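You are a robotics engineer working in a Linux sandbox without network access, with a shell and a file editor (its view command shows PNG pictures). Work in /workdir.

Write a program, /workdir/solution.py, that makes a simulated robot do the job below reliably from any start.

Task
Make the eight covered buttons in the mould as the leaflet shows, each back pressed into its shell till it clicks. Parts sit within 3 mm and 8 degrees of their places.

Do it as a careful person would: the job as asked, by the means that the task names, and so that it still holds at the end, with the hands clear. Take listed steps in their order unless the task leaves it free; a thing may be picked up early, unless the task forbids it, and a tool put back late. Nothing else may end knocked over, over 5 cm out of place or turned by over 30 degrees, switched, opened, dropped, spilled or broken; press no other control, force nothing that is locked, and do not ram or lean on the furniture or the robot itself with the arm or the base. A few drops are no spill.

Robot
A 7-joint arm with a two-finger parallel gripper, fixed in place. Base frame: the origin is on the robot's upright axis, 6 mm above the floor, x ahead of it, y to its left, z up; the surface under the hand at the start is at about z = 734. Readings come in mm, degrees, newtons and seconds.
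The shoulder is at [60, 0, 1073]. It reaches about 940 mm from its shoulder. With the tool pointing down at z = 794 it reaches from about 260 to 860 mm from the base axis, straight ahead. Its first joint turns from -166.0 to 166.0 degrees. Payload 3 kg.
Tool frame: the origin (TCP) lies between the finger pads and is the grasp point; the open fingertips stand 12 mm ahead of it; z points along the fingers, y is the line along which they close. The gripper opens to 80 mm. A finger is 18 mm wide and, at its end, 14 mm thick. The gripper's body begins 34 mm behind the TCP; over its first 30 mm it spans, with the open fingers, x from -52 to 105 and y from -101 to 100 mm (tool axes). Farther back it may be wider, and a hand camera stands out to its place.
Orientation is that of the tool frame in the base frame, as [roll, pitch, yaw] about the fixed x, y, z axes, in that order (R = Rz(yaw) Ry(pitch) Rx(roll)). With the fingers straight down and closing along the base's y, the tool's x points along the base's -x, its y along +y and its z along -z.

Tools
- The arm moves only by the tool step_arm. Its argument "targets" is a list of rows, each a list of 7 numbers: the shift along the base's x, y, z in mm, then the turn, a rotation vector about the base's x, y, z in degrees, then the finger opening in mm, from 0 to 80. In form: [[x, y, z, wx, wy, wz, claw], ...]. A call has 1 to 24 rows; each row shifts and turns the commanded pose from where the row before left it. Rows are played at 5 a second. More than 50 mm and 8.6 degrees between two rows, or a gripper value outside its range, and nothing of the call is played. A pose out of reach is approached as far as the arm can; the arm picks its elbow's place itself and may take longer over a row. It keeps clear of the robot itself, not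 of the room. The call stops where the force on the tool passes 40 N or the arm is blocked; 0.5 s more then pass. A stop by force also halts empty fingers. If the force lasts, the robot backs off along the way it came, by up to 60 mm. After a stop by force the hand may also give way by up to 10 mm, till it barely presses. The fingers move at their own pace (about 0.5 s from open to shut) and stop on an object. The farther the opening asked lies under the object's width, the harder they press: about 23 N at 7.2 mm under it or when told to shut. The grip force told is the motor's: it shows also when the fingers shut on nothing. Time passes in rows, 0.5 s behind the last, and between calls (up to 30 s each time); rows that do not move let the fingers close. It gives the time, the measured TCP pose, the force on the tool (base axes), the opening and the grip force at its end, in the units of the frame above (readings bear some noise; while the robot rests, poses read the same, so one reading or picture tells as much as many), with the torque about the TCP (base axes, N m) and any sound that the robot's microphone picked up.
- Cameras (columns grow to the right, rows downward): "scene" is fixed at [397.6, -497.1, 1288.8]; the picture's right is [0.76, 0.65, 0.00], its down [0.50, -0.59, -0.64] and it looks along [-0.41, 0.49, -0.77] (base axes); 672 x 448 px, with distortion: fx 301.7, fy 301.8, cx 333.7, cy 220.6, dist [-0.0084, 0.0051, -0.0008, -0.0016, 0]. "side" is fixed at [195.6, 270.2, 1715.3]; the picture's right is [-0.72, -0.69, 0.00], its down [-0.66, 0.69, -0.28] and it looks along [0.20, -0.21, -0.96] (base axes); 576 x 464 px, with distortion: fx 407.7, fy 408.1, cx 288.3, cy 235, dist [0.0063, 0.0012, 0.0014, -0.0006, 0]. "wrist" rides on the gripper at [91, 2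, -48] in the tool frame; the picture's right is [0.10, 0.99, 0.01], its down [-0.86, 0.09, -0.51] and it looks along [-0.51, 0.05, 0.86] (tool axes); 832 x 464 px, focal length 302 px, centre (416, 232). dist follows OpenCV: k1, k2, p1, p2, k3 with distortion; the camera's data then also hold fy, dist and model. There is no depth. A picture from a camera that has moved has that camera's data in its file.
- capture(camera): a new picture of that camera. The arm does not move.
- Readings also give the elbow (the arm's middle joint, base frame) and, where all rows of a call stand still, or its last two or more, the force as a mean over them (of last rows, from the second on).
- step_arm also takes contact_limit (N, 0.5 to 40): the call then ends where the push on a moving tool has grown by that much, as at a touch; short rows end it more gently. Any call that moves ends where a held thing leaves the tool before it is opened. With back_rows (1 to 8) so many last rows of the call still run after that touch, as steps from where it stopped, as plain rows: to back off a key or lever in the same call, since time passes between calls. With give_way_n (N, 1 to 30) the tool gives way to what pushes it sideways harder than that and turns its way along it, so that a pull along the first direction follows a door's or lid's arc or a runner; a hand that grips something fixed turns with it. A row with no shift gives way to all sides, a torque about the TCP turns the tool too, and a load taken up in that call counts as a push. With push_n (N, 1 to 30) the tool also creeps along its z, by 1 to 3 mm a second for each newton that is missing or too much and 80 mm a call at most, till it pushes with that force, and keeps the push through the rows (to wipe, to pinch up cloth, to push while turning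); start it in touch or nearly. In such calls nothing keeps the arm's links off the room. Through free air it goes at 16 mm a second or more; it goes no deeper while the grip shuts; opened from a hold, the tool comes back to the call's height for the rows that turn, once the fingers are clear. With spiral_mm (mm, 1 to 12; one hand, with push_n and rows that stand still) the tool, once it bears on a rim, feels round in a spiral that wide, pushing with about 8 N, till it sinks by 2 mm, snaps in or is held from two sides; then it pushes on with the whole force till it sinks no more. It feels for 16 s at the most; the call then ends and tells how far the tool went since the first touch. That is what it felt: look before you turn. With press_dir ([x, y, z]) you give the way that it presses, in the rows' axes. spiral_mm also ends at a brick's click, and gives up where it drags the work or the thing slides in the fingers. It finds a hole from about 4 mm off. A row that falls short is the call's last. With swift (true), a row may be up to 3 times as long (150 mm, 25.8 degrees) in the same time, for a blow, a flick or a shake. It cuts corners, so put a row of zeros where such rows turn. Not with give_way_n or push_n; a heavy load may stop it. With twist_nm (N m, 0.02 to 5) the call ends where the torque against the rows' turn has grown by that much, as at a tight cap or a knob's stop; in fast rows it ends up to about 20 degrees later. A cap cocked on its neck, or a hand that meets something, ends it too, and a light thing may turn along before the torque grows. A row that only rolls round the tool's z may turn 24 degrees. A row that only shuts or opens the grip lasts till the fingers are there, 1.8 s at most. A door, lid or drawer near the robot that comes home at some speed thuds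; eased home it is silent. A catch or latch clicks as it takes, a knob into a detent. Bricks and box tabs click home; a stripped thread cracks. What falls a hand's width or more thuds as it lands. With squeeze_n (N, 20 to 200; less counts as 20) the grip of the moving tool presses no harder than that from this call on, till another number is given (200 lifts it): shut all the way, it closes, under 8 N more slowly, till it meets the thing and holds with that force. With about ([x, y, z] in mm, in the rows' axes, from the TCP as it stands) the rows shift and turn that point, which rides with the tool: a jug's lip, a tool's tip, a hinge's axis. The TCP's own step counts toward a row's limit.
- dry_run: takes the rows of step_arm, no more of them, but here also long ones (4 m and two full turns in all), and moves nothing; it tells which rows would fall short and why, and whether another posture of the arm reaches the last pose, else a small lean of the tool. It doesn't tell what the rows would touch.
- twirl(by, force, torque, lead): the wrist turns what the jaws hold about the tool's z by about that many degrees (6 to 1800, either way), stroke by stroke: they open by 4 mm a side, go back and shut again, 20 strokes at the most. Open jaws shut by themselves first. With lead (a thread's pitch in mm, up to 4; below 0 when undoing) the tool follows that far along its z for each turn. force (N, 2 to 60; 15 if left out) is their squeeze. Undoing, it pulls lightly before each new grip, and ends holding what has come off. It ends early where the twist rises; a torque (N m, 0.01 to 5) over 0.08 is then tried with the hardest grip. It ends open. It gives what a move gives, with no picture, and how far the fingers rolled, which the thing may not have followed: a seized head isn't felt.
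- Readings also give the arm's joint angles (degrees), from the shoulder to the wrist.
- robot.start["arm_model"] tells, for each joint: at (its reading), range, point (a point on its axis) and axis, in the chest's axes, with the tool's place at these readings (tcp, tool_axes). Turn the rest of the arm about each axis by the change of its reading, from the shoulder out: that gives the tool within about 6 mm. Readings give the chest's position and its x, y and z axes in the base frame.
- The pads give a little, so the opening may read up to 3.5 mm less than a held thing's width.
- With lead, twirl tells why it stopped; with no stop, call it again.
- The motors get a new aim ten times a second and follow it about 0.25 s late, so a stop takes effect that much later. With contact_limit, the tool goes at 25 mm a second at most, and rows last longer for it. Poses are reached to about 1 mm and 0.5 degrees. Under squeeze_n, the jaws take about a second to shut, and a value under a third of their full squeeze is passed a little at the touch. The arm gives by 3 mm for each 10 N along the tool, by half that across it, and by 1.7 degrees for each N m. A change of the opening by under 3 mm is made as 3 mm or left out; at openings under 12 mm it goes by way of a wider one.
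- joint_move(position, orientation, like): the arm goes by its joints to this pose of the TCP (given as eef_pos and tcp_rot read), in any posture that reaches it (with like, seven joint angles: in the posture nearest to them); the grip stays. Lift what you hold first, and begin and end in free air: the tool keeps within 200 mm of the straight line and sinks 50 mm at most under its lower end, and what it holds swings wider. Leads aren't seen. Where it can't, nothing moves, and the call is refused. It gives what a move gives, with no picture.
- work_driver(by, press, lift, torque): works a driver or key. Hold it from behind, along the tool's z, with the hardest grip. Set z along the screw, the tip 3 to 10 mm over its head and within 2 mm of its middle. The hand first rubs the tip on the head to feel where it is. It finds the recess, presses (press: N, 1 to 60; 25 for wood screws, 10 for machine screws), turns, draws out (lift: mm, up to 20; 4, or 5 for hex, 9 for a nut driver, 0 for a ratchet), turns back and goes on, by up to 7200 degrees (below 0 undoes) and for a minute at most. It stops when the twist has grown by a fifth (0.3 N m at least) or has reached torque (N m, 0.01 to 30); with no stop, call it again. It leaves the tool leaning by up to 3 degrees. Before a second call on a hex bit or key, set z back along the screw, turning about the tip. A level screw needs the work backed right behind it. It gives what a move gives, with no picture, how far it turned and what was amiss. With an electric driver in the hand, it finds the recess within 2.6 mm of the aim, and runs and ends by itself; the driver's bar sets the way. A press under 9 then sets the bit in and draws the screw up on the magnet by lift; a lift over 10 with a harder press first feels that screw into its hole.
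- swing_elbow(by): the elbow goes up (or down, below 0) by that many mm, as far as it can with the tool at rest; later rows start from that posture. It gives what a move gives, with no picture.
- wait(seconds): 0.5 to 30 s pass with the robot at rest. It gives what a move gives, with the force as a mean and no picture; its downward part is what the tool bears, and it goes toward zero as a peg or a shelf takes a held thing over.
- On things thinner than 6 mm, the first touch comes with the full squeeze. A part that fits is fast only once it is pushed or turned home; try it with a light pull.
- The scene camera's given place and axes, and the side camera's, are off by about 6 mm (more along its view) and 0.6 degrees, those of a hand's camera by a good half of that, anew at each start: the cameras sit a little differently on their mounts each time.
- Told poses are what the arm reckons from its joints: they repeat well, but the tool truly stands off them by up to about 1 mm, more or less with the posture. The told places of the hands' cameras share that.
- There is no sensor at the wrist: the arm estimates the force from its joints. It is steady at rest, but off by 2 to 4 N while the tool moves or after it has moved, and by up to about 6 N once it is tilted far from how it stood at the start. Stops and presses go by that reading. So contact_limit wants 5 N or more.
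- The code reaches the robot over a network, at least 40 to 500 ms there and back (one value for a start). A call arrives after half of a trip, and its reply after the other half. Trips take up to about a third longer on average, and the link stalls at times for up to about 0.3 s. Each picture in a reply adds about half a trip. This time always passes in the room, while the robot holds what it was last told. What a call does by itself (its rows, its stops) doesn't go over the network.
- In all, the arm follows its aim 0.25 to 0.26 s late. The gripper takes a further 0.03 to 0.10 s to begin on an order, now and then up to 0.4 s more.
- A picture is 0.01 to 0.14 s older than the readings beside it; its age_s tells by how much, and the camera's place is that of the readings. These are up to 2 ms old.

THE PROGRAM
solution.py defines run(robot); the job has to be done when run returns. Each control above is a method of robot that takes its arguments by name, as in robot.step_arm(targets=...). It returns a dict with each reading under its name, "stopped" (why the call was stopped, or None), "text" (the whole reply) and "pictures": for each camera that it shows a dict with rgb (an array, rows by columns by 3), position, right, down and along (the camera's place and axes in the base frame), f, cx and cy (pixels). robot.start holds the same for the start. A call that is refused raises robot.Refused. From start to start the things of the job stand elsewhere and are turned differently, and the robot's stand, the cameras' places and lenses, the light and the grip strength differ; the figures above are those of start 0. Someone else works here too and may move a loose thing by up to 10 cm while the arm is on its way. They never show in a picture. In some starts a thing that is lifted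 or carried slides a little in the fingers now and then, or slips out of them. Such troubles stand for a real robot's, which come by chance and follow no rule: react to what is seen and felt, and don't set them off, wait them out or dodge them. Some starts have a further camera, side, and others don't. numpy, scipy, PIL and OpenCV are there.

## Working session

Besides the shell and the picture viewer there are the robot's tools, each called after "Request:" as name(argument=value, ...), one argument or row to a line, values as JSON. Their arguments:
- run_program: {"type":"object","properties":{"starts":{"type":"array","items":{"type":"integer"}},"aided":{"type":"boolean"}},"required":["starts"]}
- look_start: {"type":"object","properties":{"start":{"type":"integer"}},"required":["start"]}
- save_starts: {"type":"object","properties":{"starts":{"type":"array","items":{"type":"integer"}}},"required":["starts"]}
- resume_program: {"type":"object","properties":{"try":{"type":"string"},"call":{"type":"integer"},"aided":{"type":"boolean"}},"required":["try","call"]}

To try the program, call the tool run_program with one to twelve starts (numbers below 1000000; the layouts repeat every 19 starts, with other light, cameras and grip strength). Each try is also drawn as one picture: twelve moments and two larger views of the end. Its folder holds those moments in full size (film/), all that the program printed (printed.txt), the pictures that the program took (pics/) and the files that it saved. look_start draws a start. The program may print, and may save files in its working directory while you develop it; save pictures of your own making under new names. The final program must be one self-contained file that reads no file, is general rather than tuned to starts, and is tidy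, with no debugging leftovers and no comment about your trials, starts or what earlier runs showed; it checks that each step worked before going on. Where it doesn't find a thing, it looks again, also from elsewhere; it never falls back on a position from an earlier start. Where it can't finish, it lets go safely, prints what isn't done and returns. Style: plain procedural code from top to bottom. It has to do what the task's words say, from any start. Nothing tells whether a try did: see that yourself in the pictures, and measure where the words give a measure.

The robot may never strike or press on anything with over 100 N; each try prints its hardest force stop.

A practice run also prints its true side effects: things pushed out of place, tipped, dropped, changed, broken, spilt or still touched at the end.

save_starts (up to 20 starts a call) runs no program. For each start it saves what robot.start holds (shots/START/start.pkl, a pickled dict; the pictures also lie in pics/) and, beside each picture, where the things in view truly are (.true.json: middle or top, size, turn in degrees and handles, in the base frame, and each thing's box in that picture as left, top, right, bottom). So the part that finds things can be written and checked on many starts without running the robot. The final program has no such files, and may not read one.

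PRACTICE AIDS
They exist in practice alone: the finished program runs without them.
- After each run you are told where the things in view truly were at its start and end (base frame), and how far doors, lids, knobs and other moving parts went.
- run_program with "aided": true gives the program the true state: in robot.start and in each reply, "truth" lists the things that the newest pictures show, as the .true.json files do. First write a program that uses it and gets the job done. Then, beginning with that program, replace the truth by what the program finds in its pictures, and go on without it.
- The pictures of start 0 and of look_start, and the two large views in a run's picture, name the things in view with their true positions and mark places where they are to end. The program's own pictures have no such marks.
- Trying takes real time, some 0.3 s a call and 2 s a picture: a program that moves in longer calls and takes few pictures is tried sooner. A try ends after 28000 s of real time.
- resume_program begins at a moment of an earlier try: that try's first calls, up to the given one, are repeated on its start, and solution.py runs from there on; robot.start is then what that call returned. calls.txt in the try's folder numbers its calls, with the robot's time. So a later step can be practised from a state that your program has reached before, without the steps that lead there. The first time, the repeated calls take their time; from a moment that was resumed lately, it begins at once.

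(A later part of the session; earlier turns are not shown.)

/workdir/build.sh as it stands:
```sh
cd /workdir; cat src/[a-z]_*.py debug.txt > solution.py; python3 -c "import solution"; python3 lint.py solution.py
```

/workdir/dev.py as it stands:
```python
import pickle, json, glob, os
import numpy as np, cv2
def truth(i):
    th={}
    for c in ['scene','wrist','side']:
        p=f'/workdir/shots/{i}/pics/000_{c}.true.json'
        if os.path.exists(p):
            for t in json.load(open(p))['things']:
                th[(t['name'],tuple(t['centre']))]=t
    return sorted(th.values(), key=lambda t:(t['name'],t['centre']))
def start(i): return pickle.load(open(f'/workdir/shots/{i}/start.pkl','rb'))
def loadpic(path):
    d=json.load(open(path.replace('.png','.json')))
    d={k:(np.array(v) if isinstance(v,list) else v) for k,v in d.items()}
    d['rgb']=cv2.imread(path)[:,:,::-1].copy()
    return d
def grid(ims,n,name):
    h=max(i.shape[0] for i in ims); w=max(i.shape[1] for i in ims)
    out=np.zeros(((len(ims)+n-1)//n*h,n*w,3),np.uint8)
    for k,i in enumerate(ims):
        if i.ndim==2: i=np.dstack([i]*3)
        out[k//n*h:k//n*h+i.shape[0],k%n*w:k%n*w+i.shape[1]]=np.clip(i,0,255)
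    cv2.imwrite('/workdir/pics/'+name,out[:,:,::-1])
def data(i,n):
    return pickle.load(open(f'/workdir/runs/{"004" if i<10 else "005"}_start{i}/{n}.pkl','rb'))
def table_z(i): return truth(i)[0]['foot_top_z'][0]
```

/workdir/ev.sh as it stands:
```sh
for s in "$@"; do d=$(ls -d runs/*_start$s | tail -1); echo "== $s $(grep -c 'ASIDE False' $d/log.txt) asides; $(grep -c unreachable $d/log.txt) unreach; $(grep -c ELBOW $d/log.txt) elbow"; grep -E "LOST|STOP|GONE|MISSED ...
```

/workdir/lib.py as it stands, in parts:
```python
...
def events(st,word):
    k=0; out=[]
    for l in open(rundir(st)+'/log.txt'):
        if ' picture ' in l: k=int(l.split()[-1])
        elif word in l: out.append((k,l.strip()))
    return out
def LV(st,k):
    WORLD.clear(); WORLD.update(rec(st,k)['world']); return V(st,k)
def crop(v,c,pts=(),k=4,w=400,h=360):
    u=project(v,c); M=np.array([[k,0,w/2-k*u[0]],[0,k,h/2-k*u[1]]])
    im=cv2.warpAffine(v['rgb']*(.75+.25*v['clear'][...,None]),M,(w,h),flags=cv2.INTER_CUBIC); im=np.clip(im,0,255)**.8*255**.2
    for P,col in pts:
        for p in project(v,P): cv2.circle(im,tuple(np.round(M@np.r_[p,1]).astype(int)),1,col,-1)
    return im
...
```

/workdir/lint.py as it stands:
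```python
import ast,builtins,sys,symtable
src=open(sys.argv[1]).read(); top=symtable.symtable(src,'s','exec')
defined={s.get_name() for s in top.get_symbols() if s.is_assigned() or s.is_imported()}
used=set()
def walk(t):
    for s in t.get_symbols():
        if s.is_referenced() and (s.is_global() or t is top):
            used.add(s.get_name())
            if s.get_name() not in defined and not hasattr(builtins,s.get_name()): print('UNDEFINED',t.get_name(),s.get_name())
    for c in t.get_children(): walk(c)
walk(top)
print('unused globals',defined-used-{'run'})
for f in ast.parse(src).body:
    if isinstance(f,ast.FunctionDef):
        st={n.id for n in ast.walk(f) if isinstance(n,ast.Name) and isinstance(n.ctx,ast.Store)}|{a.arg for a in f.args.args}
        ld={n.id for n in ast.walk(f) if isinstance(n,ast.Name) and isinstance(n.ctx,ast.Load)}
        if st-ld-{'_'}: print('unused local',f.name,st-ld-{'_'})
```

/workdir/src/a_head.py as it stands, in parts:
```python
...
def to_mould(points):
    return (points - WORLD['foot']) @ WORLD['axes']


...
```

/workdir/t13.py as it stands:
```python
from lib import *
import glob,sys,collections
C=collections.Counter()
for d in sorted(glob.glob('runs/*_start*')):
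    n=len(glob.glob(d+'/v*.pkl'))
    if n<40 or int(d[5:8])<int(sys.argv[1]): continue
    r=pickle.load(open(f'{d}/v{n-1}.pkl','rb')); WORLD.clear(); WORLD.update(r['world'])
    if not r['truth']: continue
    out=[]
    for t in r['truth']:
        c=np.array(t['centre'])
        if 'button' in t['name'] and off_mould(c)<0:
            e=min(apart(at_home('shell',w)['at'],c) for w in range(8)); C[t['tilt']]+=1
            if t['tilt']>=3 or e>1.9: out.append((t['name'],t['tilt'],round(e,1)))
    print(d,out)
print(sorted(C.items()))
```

Request:
run_program(
  starts=[146,147,148,149],
  aided=true,
)

```text
start 146: the program ran to its end; ended at 2052 s after 1090 calls; force stops 0; side effects: none; picture: runs/030_start146/film.png
truly, at the start (base frame, mm): large button shell middle [584.0, 4.0, 754.0], turned -120.0 degrees; medium button shell middle [645.0, 47.0, 754.0], turned -132.0 degrees; large button shell middle [511.0, 28.0, 754.0], turned -106.0 degrees; small button shell middle [602.0, 130.0, 754.0], turned -100.0 degrees; medium button shell middle [459.0, 1.0, 754.0], turned -102.0 degrees; small button shell middle [405.0, -419.0, 754.0], turned -122.0 degrees; medium button shell middle [654.0, -119.0, 754.0], turned -162.0 degrees; large button shell middle [686.0, 72.0, 754.0], turned -132.0 degrees; large button back middle [289.0, -350.0, 755.0], turned 70.0 degrees; medium button back middle [447.0, -475.0, 755.0], turned 140.0 degrees; large button back middle [235.0, -237.0, 755.0], turned -75.0 degrees; small button back middle [408.0, -118.0, 755.0], turned 149.0 degrees; medium button back middle [508.0, 117.0, 755.0], turned 103.0 degrees; small button back middle [309.0, -239.0, 755.0], turned -164.0 degrees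; medium button back middle [347.0, -368.0, 755.0], turned 92.0 degrees; large button back middle [442.0, -370.0, 755.0], turned -147.0 degrees
truly, at the end (base frame, mm): large button shell middle [500.0, -211.0, 767.0], turned 112.0 degrees; medium button shell middle [514.0, -92.0, 767.0], turned 174.0 degrees; large button shell middle [597.0, -103.0, 763.0], turned 124.0 degrees; small button shell middle [470.0, -256.0, 767.0], turned -123.0 degrees; medium button shell middle [529.0, -166.0, 767.0], turned -168.0 degrees; small button shell middle [485.0, -136.0, 767.0], turned -95.0 degrees; medium button shell middle [454.0, -182.0, 767.0], turned -105.0 degrees; large button shell middle [424.0, -226.0, 767.0], turned 160.0 degrees; large button back middle [574.0, -295.0, 755.0], turned -118.0 degrees; medium button back middle [529.0, -166.0, 775.0], turned -123.0 degrees; large button back middle [424.0, -226.0, 775.0], turned -123.0 degrees; small button back middle [470.0, -256.0, 775.0], turned -123.0 degrees; medium button back middle [454.0, -182.0, 775.0], turned 57.0 degrees; small button back middle [485.0, -136.0, 775.0], turned -124.0 degrees; medium button back middle [514.0, -92.0, 775.0], turned -123.0 degrees; large button back middle [500.0, -211.0, 775.0], turned -123.0 degrees
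Not done: the large shell at x 559, y -121 is not in its well.

start 147: the program ran to its end; ended at 1443 s after 896 calls; force stops 0; side effects: none; picture: runs/030_start147/film.png
truly, at the start (base frame, mm): large button shell middle [217.0, 366.0, 753.0], turned -74.0 degrees; medium button shell middle [191.0, 464.0, 753.0], turned -46.0 degrees; large button shell middle [251.0, 604.0, 753.0], turned -80.0 degrees; small button shell middle [360.0, 647.0, 753.0], turned -31.0 degrees; medium button shell middle [415.0, 524.0, 753.0], turned -25.0 degrees; small button shell middle [675.0, 164.0, 753.0], turned 2.0 degrees; medium button shell middle [360.0, 492.0, 753.0], turned -55.0 degrees; large button shell middle [244.0, 433.0, 753.0], turned -62.0 degrees; large button back middle [161.0, 394.0, 754.0], turned -117.0 degrees; medium button back middle [467.0, 156.0, 754.0], turned -20.0 degrees; large button back middle [359.0, 58.0, 754.0], turned 158.0 degrees; small button back middle [320.0, 225.0, 754.0], turned -17.0 degrees; medium button back middle [496.0, 40.0, 754.0], turned 40.0 degrees; small button back middle [544.0, 165.0, 754.0], turned 98.0 degrees; medium button back middle [648.0, 242.0, 754.0], turned -93.0 degrees; large button back middle [399.0, 119.0, 754.0], turned -141.0 degrees
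truly, at the end (base frame, mm): large button shell middle [404.0, 415.0, 766.0], turned 98.0 degrees; medium button shell middle [414.0, 291.0, 766.0], turned -87.0 degrees; large button shell middle [462.0, 320.0, 766.0], turned 157.0 degrees; small button shell middle [492.0, 272.0, 766.0], turned 25.0 degrees; medium button shell middle [356.0, 387.0, 766.0], turned -110.0 degrees; small button shell middle [385.0, 339.0, 766.0], turned 12.0 degrees; medium button shell middle [433.0, 367.0, 766.0], turned 35.0 degrees; large button shell middle [443.0, 243.0, 766.0], turned -91.0 degrees; large button back middle [404.0, 415.0, 775.0], turned 121.0 degrees; medium button back middle [356.0, 387.0, 775.0], turned 121.0 degrees; large button back middle [443.0, 243.0, 775.0], turned 122.0 degrees; small button back middle [492.0, 272.0, 775.0], turned -59.0 degrees; medium button back middle [414.0, 291.0, 775.0], turned -59.0 degrees; small button back middle [385.0, 339.0, 775.0], turned -59.0 degrees; medium button back middle [433.0, 367.0, 775.0], turned -59.0 degrees; large button back middle [462.0, 320.0, 775.0], turned 122.0 degrees
All eight buttons are made; each back clicked.

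start 148: the program ran to its end; ended at 1471 s after 797 calls; force stops 0; side effects: none; picture: runs/030_start148/film.png
truly, at the start (base frame, mm): large button shell middle [566.0, 161.0, 751.0], turned -73.0 degrees; medium button shell middle [325.0, -159.0, 751.0], turned 148.0 degrees; large button shell middle [426.0, -168.0, 751.0], turned -88.0 degrees; small button shell middle [412.0, 277.0, 751.0], turned -116.0 degrees; medium button shell middle [413.0, 172.0, 751.0], turned 41.0 degrees; small button shell middle [360.0, -99.0, 751.0], turned -85.0 degrees; medium button shell middle [552.0, -252.0, 751.0], turned 101.0 degrees; large button shell middle [324.0, -284.0, 751.0], turned -117.0 degrees; large button back middle [591.0, 275.0, 753.0], turned 165.0 degrees; medium button back middle [624.0, -204.0, 753.0], turned -134.0 degrees; large button back middle [315.0, -46.0, 753.0], turned -169.0 degrees; small button back middle [514.0, 159.0, 753.0], turned -98.0 degrees; medium button back middle [356.0, 221.0, 753.0], turned -117.0 degrees; small button back middle [518.0, 228.0, 753.0], turned 61.0 degrees; medium button back middle [336.0, 8.0, 753.0], turned 151.0 degrees; large button back middle [316.0, 276.0, 753.0], turned -134.0 degrees
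truly, at the end (base frame, mm): large button shell middle [425.0, -96.0, 766.0], turned -39.0 degrees; medium button shell middle [501.0, 16.0, 766.0], turned 139.0 degrees; large button shell middle [508.0, 76.0, 766.0], turned -113.0 degrees; small button shell middle [441.0, 24.0, 766.0], turned -162.0 degrees; medium button shell middle [449.0, 84.0, 766.0], turned 8.0 degrees; small button shell middle [485.0, -103.0, 766.0], turned -67.0 degrees; medium button shell middle [433.0, -35.0, 766.0], turned -132.0 degrees; large button shell middle [493.0, -44.0, 766.0], turned 4.0 degrees; large button back middle [508.0, 76.0, 775.0], turned -98.0 degrees; medium button back middle [501.0, 16.0, 775.0], turned -98.0 degrees; large button back middle [493.0, -44.0, 775.0], turned -98.0 degrees; small button back middle [441.0, 24.0, 775.0], turned -98.0 degrees; medium button back middle [433.0, -35.0, 775.0], turned -98.0 degrees; small button back middle [485.0, -103.0, 775.0], turned 83.0 degrees; medium button back middle [449.0, 84.0, 775.0], turned -97.0 degrees; large button back middle [425.0, -96.0, 775.0], turned 83.0 degrees
All eight buttons are made; each back clicked.

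start 149: the program ran to its end; ended at 1458 s after 832 calls; force stops 0; side effects: none; picture: runs/030_start149/film.png
truly, at the start (base frame, mm): large button shell middle [739.0, 416.0, 749.0], turned 82.0 degrees; medium button shell middle [291.0, 560.0, 749.0], turned -17.0 degrees; large button shell middle [204.0, 370.0, 749.0], turned 2.0 degrees; small button shell middle [235.0, 654.0, 749.0], turned -33.0 degrees; medium button shell middle [310.0, 649.0, 749.0], turned -21.0 degrees; small button shell middle [157.0, 496.0, 749.0], turned -117.0 degrees; medium button shell middle [264.0, 501.0, 749.0], turned -108.0 degrees; large button shell middle [182.0, 567.0, 749.0], turned -26.0 degrees; large button back middle [649.0, 97.0, 751.0], turned -36.0 degrees; medium button back middle [756.0, 311.0, 751.0], turned 106.0 degrees; large button back middle [488.0, 260.0, 751.0], turned 139.0 degrees; small button back middle [584.0, 337.0, 751.0], turned -156.0 degrees; medium button back middle [649.0, 373.0, 751.0], turned 104.0 degrees; small button back middle [345.0, 325.0, 751.0], turned 27.0 degrees; medium button back middle [602.0, 212.0, 751.0], turned 114.0 degrees; large button back middle [289.0, 364.0, 751.0], turned -103.0 degrees
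truly, at the end (base frame, mm): large button shell middle [489.0, 435.0, 762.0], turned 86.0 degrees; medium button shell middle [369.0, 447.0, 762.0], turned 125.0 degrees; large button shell middle [506.0, 360.0, 762.0], turned -130.0 degrees; small button shell middle [528.0, 332.0, 756.0], turned 101.0 degrees; medium button shell middle [461.0, 389.0, 762.0], turned -12.0 degrees; small button shell middle [415.0, 418.0, 762.0], turned -129.0 degrees; medium button shell middle [444.0, 464.0, 762.0], turned -10.0 degrees; large button shell middle [399.0, 493.0, 762.0], turned -51.0 degrees; large button back middle [489.0, 435.0, 770.0], turned 148.0 degrees; medium button back middle [444.0, 464.0, 770.0], turned 148.0 degrees; large button back middle [399.0, 493.0, 770.0], turned 148.0 degrees; small button back middle [415.0, 418.0, 770.0], turned -32.0 degrees; medium button back middle [369.0, 447.0, 770.0], turned 148.0 degrees; small button back middle [345.0, 325.0, 751.0], turned 27.0 degrees; medium button back middle [461.0, 389.0, 770.0], turned 148.0 degrees; large button back middle [506.0, 360.0, 770.0], turned 148.0 degrees
Not done: the small shell at x 535, y 405 is not in its well.
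```

```bash
cd /workdir && for s in 146 147 148 149; do d=$(ls -d runs/*_start$s | tail -1); echo $d $(grep -c INJECTED $d/log.txt); grep -E "STRAY|STOP|GONE|MISS|SEARCH|SQUARE" $d/log.txt | sed "s/{'stops so far[^}]*}//; s/array//g" | cut -c1-120 | head -40; done; python3 t13.py 30
```

```text
runs/030_start146 7
105 SEARCH large shell
142 ('STRAY', 'large shell', ([ 504.2 , -216.74,  764.24]), ([-11.96,  -9.52,   0.  ]), 0.0, 0.7285990520399445, 0.0)
224 MISSED
225 SEARCH large shell
276 SEARCH large shell
386 SEARCH large shell
525 SEARCH large shell
769 SEARCH medium shell
804 ('STRAY', 'medium shell', ([ 517.35, -115.87,  767.22]), ([-1.78, -0.76,  0.  ]), 0.0, 0.7927501201629639, 0.0)
895 SEARCH medium shell
932 ('STRAY', 'medium shell', ([ 533.02, -171.  ,  764.27]), ([-15.18, -12.73,   0.  ]), 0.0, 0.7567820199851237, 0.0)
979    move [ 438.8  -54.6  817.3 -174.5    3.4] 18.7 e [-0.2  0.1  0.3] [1.9, 0.2, 1.8] 18.7 {'stopped in row 4': 'the 
979 SEARCH medium shell
1100 SEARCH small shell
1134 ('STRAY', 'small shell', ([ 475.  , -256.95,  763.27]), ([  2.11, -16.05,  -0.  ]), 0.0, 0.6973543102458372, 0.0)
1332 SEARCH large back
1368 ('STRAY', 'large back', ([ 579.48, -303.92,  758.68]), ([-28.95, -36.9 ,   0.  ]), 60.0, 0.7482301712036132, 0.4023
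1414 MISSED
1415 SEARCH large back
1608 SEARCH medium back
1646 ('STRAY', 'medium back', ([ 598.54, -101.62,  760.15]), ([134.36, -36.  ,   0.  ]), 345, 0.4759071891831687, None)
1692    move [599.6 -99.8 765.   57.   -0. ] 34.0 e [ 0.1  0.1 10.7] [1.1, -0.3, 3.1] 34.3 {'stopped in row 5': "the for
1692 MISSED
1694 SEARCH medium back
1728 ('STRAY', 'medium back', ([596.79, -98.12, 760.15]), ([134.36, -36.  ,   0.  ]), 345, 0.4659039813415147, None)
1769 GONE
1769 SEARCH medium back
1803 ('STRAY', 'medium back', ([596.64, -97.82, 760.15]), ([134.36, -36.  ,   0.  ]), 345, 0.4650564113124132, None)
1843 GONE
1843 SEARCH medium back
1879 ('STRAY', 'medium back', ([ 533.1 , -134.91,  766.68]), ([0., 0., 0.]), 52.0, 0.5783287286758423, 0.309660465015204
runs/030_start147 8
61 GONE
61 SEARCH large shell
128 SEARCH large shell
165 ('STRAY', 'large shell', ([454.08, 337.93, 767.02]), ([0., 0., 0.]), 0.0, 0.7051661014556885, 0.0)
257 SEARCH large shell
293 ('STRAY', 'large shell', ([420.5 , 415.95, 766.85]), ([  0.47, -20.85,  -0.  ]), 0.0, 0.7022048234939575, 0.0)
383 SEARCH medium shell
440    move [414.7 291.1 780.7  76.2   0. ] 19.9 e [ 0.3 -0.1  7. ] [-0.7, 0.2, -1.1] 26.6 {'stopped in row 7': "the for
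469 SEARCH medium shell
508 ('STRAY', 'medium shell', ([361.51, 391.35, 764.2 ]), ([ 14.56, -14.55,  -0.  ]), 0.0, 0.7290002474810218, 0.0)
602 SEARCH medium shell
639 ('STRAY', 'medium shell', ([417.7 , 368.52, 767.29]), ([-1.78, -5.55,  0.  ]), 0.0, 0.7400546669960022, 0.0)
756 SEARCH small shell
797 ('STRAY', 'small shell', ([409.77, 368.73, 768.91]), ([  0.13, -19.35,  -0.  ]), 0.0, 0.6691017150878906, 0.0)
1119 SEARCH medium back
1156 ('STRAY', 'medium back', ([430.48, 283.09, 771.24]), ([ 6.65, 14.38,  0.  ]), 112.0, 0.5733698606491089, 0.41619744
1344 SEARCH small back
runs/030_start148 5
84 SEARCH large shell
125 ('STRAY', 'large shell', ([ 424.79, -103.23,  762.81]), ([-11.98,   0.13,   0.  ]), 0.0, 0.7397252321243286, 0.0)
224 SEARCH large shell
266 ('STRAY', 'large shell', ([484.99, -45.88, 762.72]), ([-4.45, 14.21,  0.  ]), 0.0, 0.7411490082740784, 0.0)
389 SEARCH medium shell
430 ('STRAY', 'medium shell', ([427.53, -63.31, 768.59]), ([-9.06,  2.  ,  0.  ]), 0.0, 0.7356950044631958, 0.0)
564 SEARCH medium shell
606 ('STRAY', 'medium shell', ([534.64,  47.97, 766.15]), ([-1.58, -2.47,  0.  ]), 0.0, 0.7783156037330627, 0.0)
1255 SEARCH small back
1301 ('STRAY', 'small back', ([457.84, -64.35, 766.31]), ([0., 0., 0.]), 84.0, 0.6257491111755371, 0.35727529540863623)
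1370    move [ 485.  -103.4  814.    82.6    0. ] 0.0 e [-26.6 -26.5   0.4] [-0.8, 1.1, -0.9] 0.0 {'stopped in row 4': '
1371 SEARCH small back
runs/030_start149 5
220 SEARCH medium shell
258 ('STRAY', 'medium shell', ([411.17, 476.27, 766.96]), ([16.66, 11.57,  0.  ]), 0.0, 0.7422677278518677, 0.0)
345 SEARCH medium shell
378 ('STRAY', 'medium shell', ([438.02, 467.65, 760.33]), ([11.52, 15.9 ,  0.  ]), 0.0, 0.7022079221245383, 0.0)
490 SEARCH small shell
603 SEARCH small shell
740 SEARCH small shell
1102 SEARCH medium back
1140 ('STRAY', 'medium back', ([414.51, 391.45, 762.54]), ([0., 0., 0.]), 142.0, 0.6783953905105591, 0.3727675797793189)
1278 SEARCH medium back
1314 ('STRAY', 'medium back', ([422.82, 456.31, 766.04]), ([  3.25, -12.03,  -0.  ]), 148.0, 0.6717475056648254, 0.48019
runs/030_start146 []
runs/030_start147 []
runs/030_start148 []
runs/030_start149 []
[(0, 60)]
```

```bash
cd /workdir && cat > t26.py <<'E'
from lib import *
from PIL import Image
rows=[]
for st,nm,i in ((146,'large',1),(146,'large',2),(146,'large',3),(149,'small',0)):
    k=[k for k,l in events(st,'SEARCH '+nm+' shell')][i]
    vs=[LV(st,k+j) for j in (1,2,4,7,8,9,10)]
    T={tuple(t['centre']):t for v in vs for t in v['truth'] if t['name']==nm+' button shell'}
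    for c,t in T.items(): print(st,k,to_mould(np.array(c)).round(1),t['tilt'],t['yaw'],t.get('size'))
    c=np.array(max(T,key=lambda c:T[c]['tilt']))
    rows.append(np.hstack([crop(v,c,k=3,w=220,h=200) for v in vs]))
Image.fromarray(np.vstack(rows).astype(np.uint8)).save('pics/t.png')
E
python3 t26.py; sed -n '/^142 /,/^226 /p' runs/030_start146/log.txt | grep -v picture | cut -c1-200 | tail -28
```

```text
146 30 [ 26.5 -27.2  17.7] 0 112.0 [35.0, 35.0, 10.0]
146 30 [-178.2  182.7    4.7] 0 -115.0 [35.0, 35.0, 10.0]
146 30 [-26.9 -80.5  17.7] 2 160.0 [35.0, 35.0, 10.0]
146 30 [ 52.  115.6  14.7] 58 126.0 [35.0, 35.0, 10.0]
146 37 [ 26.5 -27.2  17.7] 0 112.0 [35.0, 35.0, 10.0]
146 37 [ 52.  115.6  14.7] 58 126.0 [35.0, 35.0, 10.0]
146 37 [-26.9 -80.5  17.7] 2 160.0 [35.0, 35.0, 10.0]
146 55 [ 26.5 -27.2  17.7] 0 112.0 [35.0, 35.0, 10.0]
146 55 [ 52.  115.6  14.7] 58 126.0 [35.0, 35.0, 10.0]
146 55 [-26.9 -80.5  17.7] 2 160.0 [35.0, 35.0, 10.0]
149 59 [ -38.6 -114.9   11.3] 76 101.0 [24.0, 24.0, 10.0]
149 59 [-27.2  26.6  17.3] 0 -129.0 [24.0, 24.0, 10.0]
2040 ===== 2 3
2040 ===== 2 6
2040 ===== 2 2
2040 ===== 2 4
2041    move [ 458.3 -151.9  909.3  -33.4   -0.1] 80.0 e [-0.3  0.5 -0.2] [1.3, -1.7, 0.0] 80.1  
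2042    move [ 546.1 -209.6  909.3  -33.5   22. ] 80.0 e [ 0.2 -0.4  0.4] [1.2, -0.5, 1.0] 80.1  
2043    move [ 496.4 -284.6  909.3  -33.5   22. ] 80.0 e [ 0.5  0.1 -0.1] [0.3, 0.4, -0.4] 80.1  
2045    move [ 471.  -159.9  909.3  -33.5   16. ] 80.0 e [-0.6 -0.2  0.1] [1.3, -0.7, 0.1] 80.1  
2046    move [ 595.7 -134.5  909.3  -33.5   22. ] 80.0 e [ 0.7 -0.5 -0.2] [0.0, -1.0, 2.0] 80.1  
2048    move [ 458.5 -151.6  909.3  -33.4    0. ] 80.0 e [-0.  -0.3 -0. ] [2.1, -1.0, 2.1] 80.1  
2049    move [ 458.5 -151.7  817.3  -33.5   -0. ] 80.0 e [-0.1  0.8  0.1] [0.6, -1.2, 3.0] 80.1  
2049 in well large shell [-1.05  0.15  0.  ] 0.41 -0.0 False [1.15 0.88 0.38 0.  ]
2049 square large back [-0.17 -0.29  0.  ] 0.8 1
2049 square medium back [ 0.58 -0.33  0.  ] 0.83 -1
2049 square small back [0.42 0.46 0.  ] 0.74 1
2049 square medium back [ 0.12 -0.46  0.  ] 0.79 -1
2049 square small back [0.5  0.33 0.  ] 0.66 1
2049 square large back [ 0.42 -0.08  0.  ] 0.8 -1
2049 square medium back [-0.21  0.04  0.  ] 0.8 1
2050    move [ 458.5 -151.5  817.3  -33.5   -0. ] 80.0 e [0.  0.3 0.2] [0.7, -1.0, 2.3] 80.1  
2052    move [ 508.6 -184.7  964.3  -33.5    8. ] 80.0 e [0.5 0.2 0.5] [1.2, -0.5, -0.4] 80.1  
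2052 in well large back [-0.3  -0.15  0.  ] 0.8 1.4901160140476009 True [0.94 0.98 1.   0.  ]
2052 in well medium back [ 0.3 -0.6  0. ] 0.83 -0.5098839859523991 True [0.89 0.97 1.09 0.  ]
2052 in well small back [0.6  0.15 0.  ] 0.74 1.4901160140476009 True [0.79 0.95 1.13 0.  ]
2052 in well medium back [-0.15 -0.45  0.  ] 0.79 -0.5098839859523991 True [0.92 0.96 1.16 0.  ]
2052 in well small back [0.6 0.  0. ] 0.66 1.4901160140476009 True [0.78 0.98 0.89 0.  ]
2052 in well large back [ 0.3 -0.3  0. ] 0.8 -0.5098839859523991 True [0.98 0.97 0.97 0.  ]
2052 in well medium back [-0.15  0.15  0.  ] 0.8 1.4901160140476009 True [0.97 0.97 1.01 0.  ]
```

View /workdir/pics/t.png

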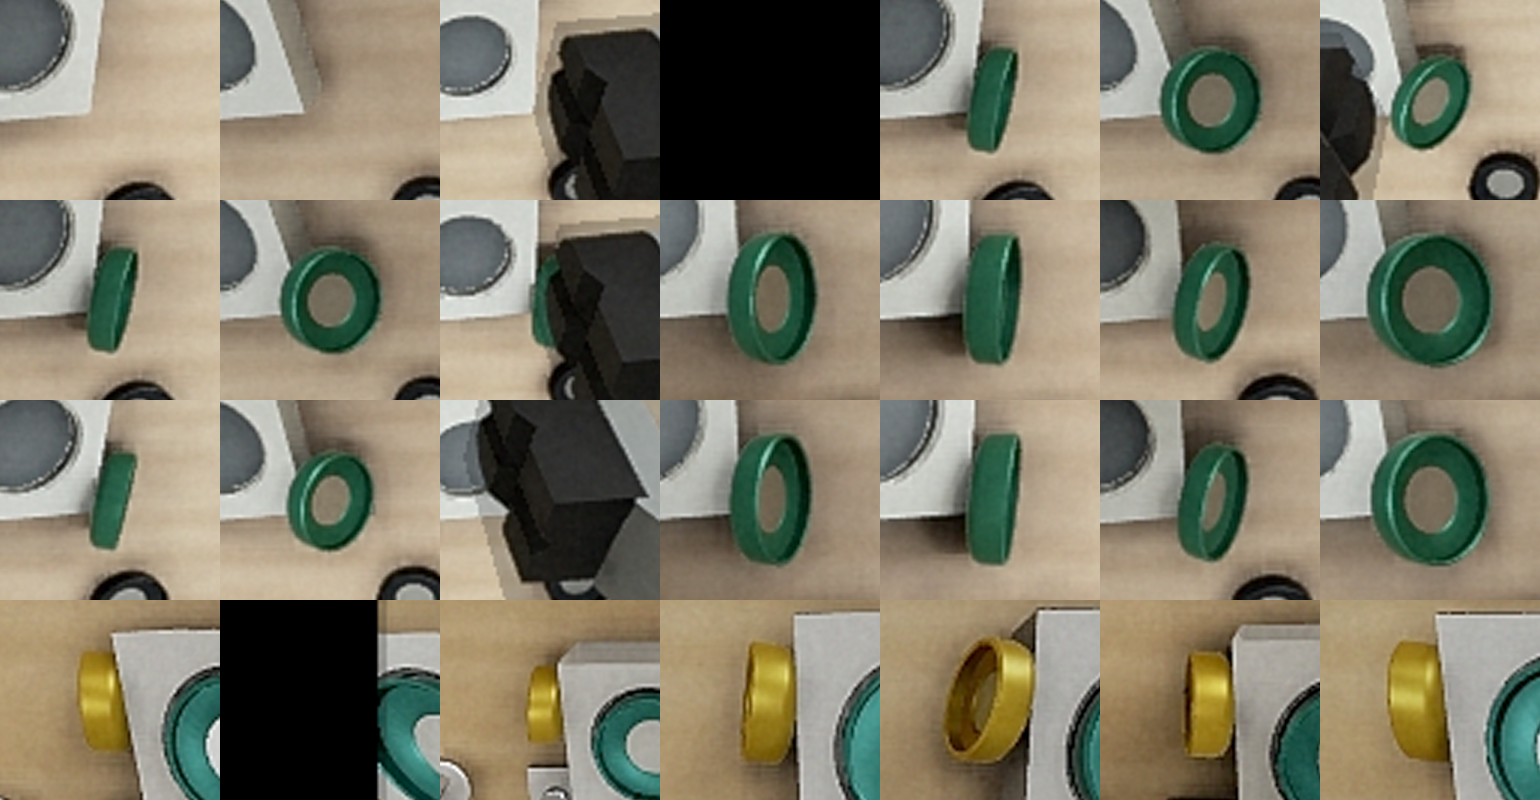

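```bash
cd /workdir && for t in 224 1414; do grep -B16 "^$t MISSED" runs/030_start146/log.txt | grep -v "picture" | cut -c1-210; echo; done
```

```text
212    move [ 499.6 -211.   780.9   11.5   -0.1] 38.8 e [ 0.1 -0.1  0.2] [-1.4, 0.2, 1.1] 38.7  
213    move [ 499.6 -211.   817.3   11.5   -0.1] 38.8 e [-0.2  0.2 -0.3] [-0.2, 0.9, 1.8] 38.7  
213 in well large shell [ 0.   -0.15  0.  ] 0.81 -0.0 True [5.77 0.32 0.09 0.  ]
213 ===== 1 7
213 plan {'pose': array([510.7,  27.5, 765.8,  50. ,   0. ]), 'width': 43.3, 'direct': True, 'cost': 0.0, 'gap': 20, 'room': 44.7}
216    move [510.7  27.5 817.3  50.    0. ] 43.3 e [0.3 0.  0.6] [1.2, 0.9, 1.6] 43.8  
216 near [('large shell', array([510.87,  27.92, 749.32]), 0.0, array([0., 0., 0.]), 0.78, 0.0)]
216 plan {'pose': array([510.9,  27.9, 765.8,  50. ,   0. ]), 'width': 43.3, 'direct': True, 'cost': -20.0, 'gap': 20, 'room': 44.6}
217    move [510.9  27.9 817.4  50.    0. ] 43.3 e [-0.1 -0.7  0.3] [1.2, 1.2, 1.6] 43.8  
220    move [510.9  27.9 783.8  50.   -0. ] 43.3 e [ 0.1 -0.3 -0.1] [0.7, -0.6, 1.8] 43.8  
222    move [510.9  27.9 765.8  50.   -0. ] 43.3 e [-0.1 -0.1 -0.6] [-0.8, 1.4, 1.9] 43.8  
222    move [510.8  27.9 765.8  50.   -0. ] 24.3 e [-0.  -0.1 -0.6] [-0.9, 1.4, 1.8] 24.6  
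222 LOST large shell
224    move [510.8  27.9 765.8  50.   -0. ] 43.3 e [-0.  -0.1 -0.6] [-0.7, 1.4, 1.9] 43.8  
224 MISSED

1368 in well medium shell [ 0.45 -0.15  0.  ] 0.69 -0.0 True [6.28 0.85 0.16 0.  ]
1368 in well small shell [ 0.75 -0.6   0.  ] 0.66 -0.0 True [3.55 0.35 0.26 0.  ]
1368 in well large shell [-0.15 -0.3   0.  ] 0.64 -0.0 True [5.51 0.38 0.18 0.  ]
1368 in well medium shell [ 0.   -0.15  0.  ] 0.72 -0.0 True [6.87 0.84 0.15 0.  ]
1368 ('STRAY', 'large back', array([ 579.48, -303.92,  758.68]), array([-28.95, -36.9 ,   0.  ]), 60.0, 0.7482301712036132, 0.40232066936620214)
1368 plan {'pose': array([ 564.7, -292.9,  773.2,  330. ,    0. ]), 'width': 24, 'direct': False, 'cost': 474.1, 'gap': 20, 'room': -47.5}
1406    move [ 564.7 -292.9  817.3  330.     0. ] 24.0 e [ 0.1  1.1 -0.1] [1.1, -2.0, 0.8] 24.2  
1406 near [('large back', array([ 579.48, -303.92,  758.36]), 62.0, array([-27.33, -35.32,   0.  ]), 0.82, 0.41298954218361417)]
1406 plan {'pose': array([ 565.1, -293.1,  773.5,  327. ,    0. ]), 'width': 24, 'direct': False, 'cost': 469.3, 'gap': 20, 'room': -49.4}
1408    move [ 565.1 -293.1  817.3  327.     0. ] 24.0 e [-0.1 -0.1  0.1] [-0.1, -0.9, 2.7] 24.2  
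1410    move [ 565.1 -293.1  791.5  -33.     0. ] 24.0 e [ 0.3  0.1 -0.2] [-0.9, -1.2, 1.7] 24.2  
1412    move [ 565.1 -293.1  773.5  -33.     0. ] 24.0 e [0.  0.1 0.2] [0.4, -1.5, 0.8] 24.2  
1413    move [ 565.1 -293.1  773.5  -33.     0. ] 0.0 e [-0.1  0.1  0.3] [0.3, -0.9, 1.0] 0.0  
1413 LOST large back
1414    move [ 565.1 -293.1  773.5  -33.     0. ] 24.0 e [-0.1  0.1  0.3] [0.4, -1.2, 0.9] 24.0  
1414 MISSED
```

```bash
cd /workdir && sh build.sh
```

```text
unused globals set()
```

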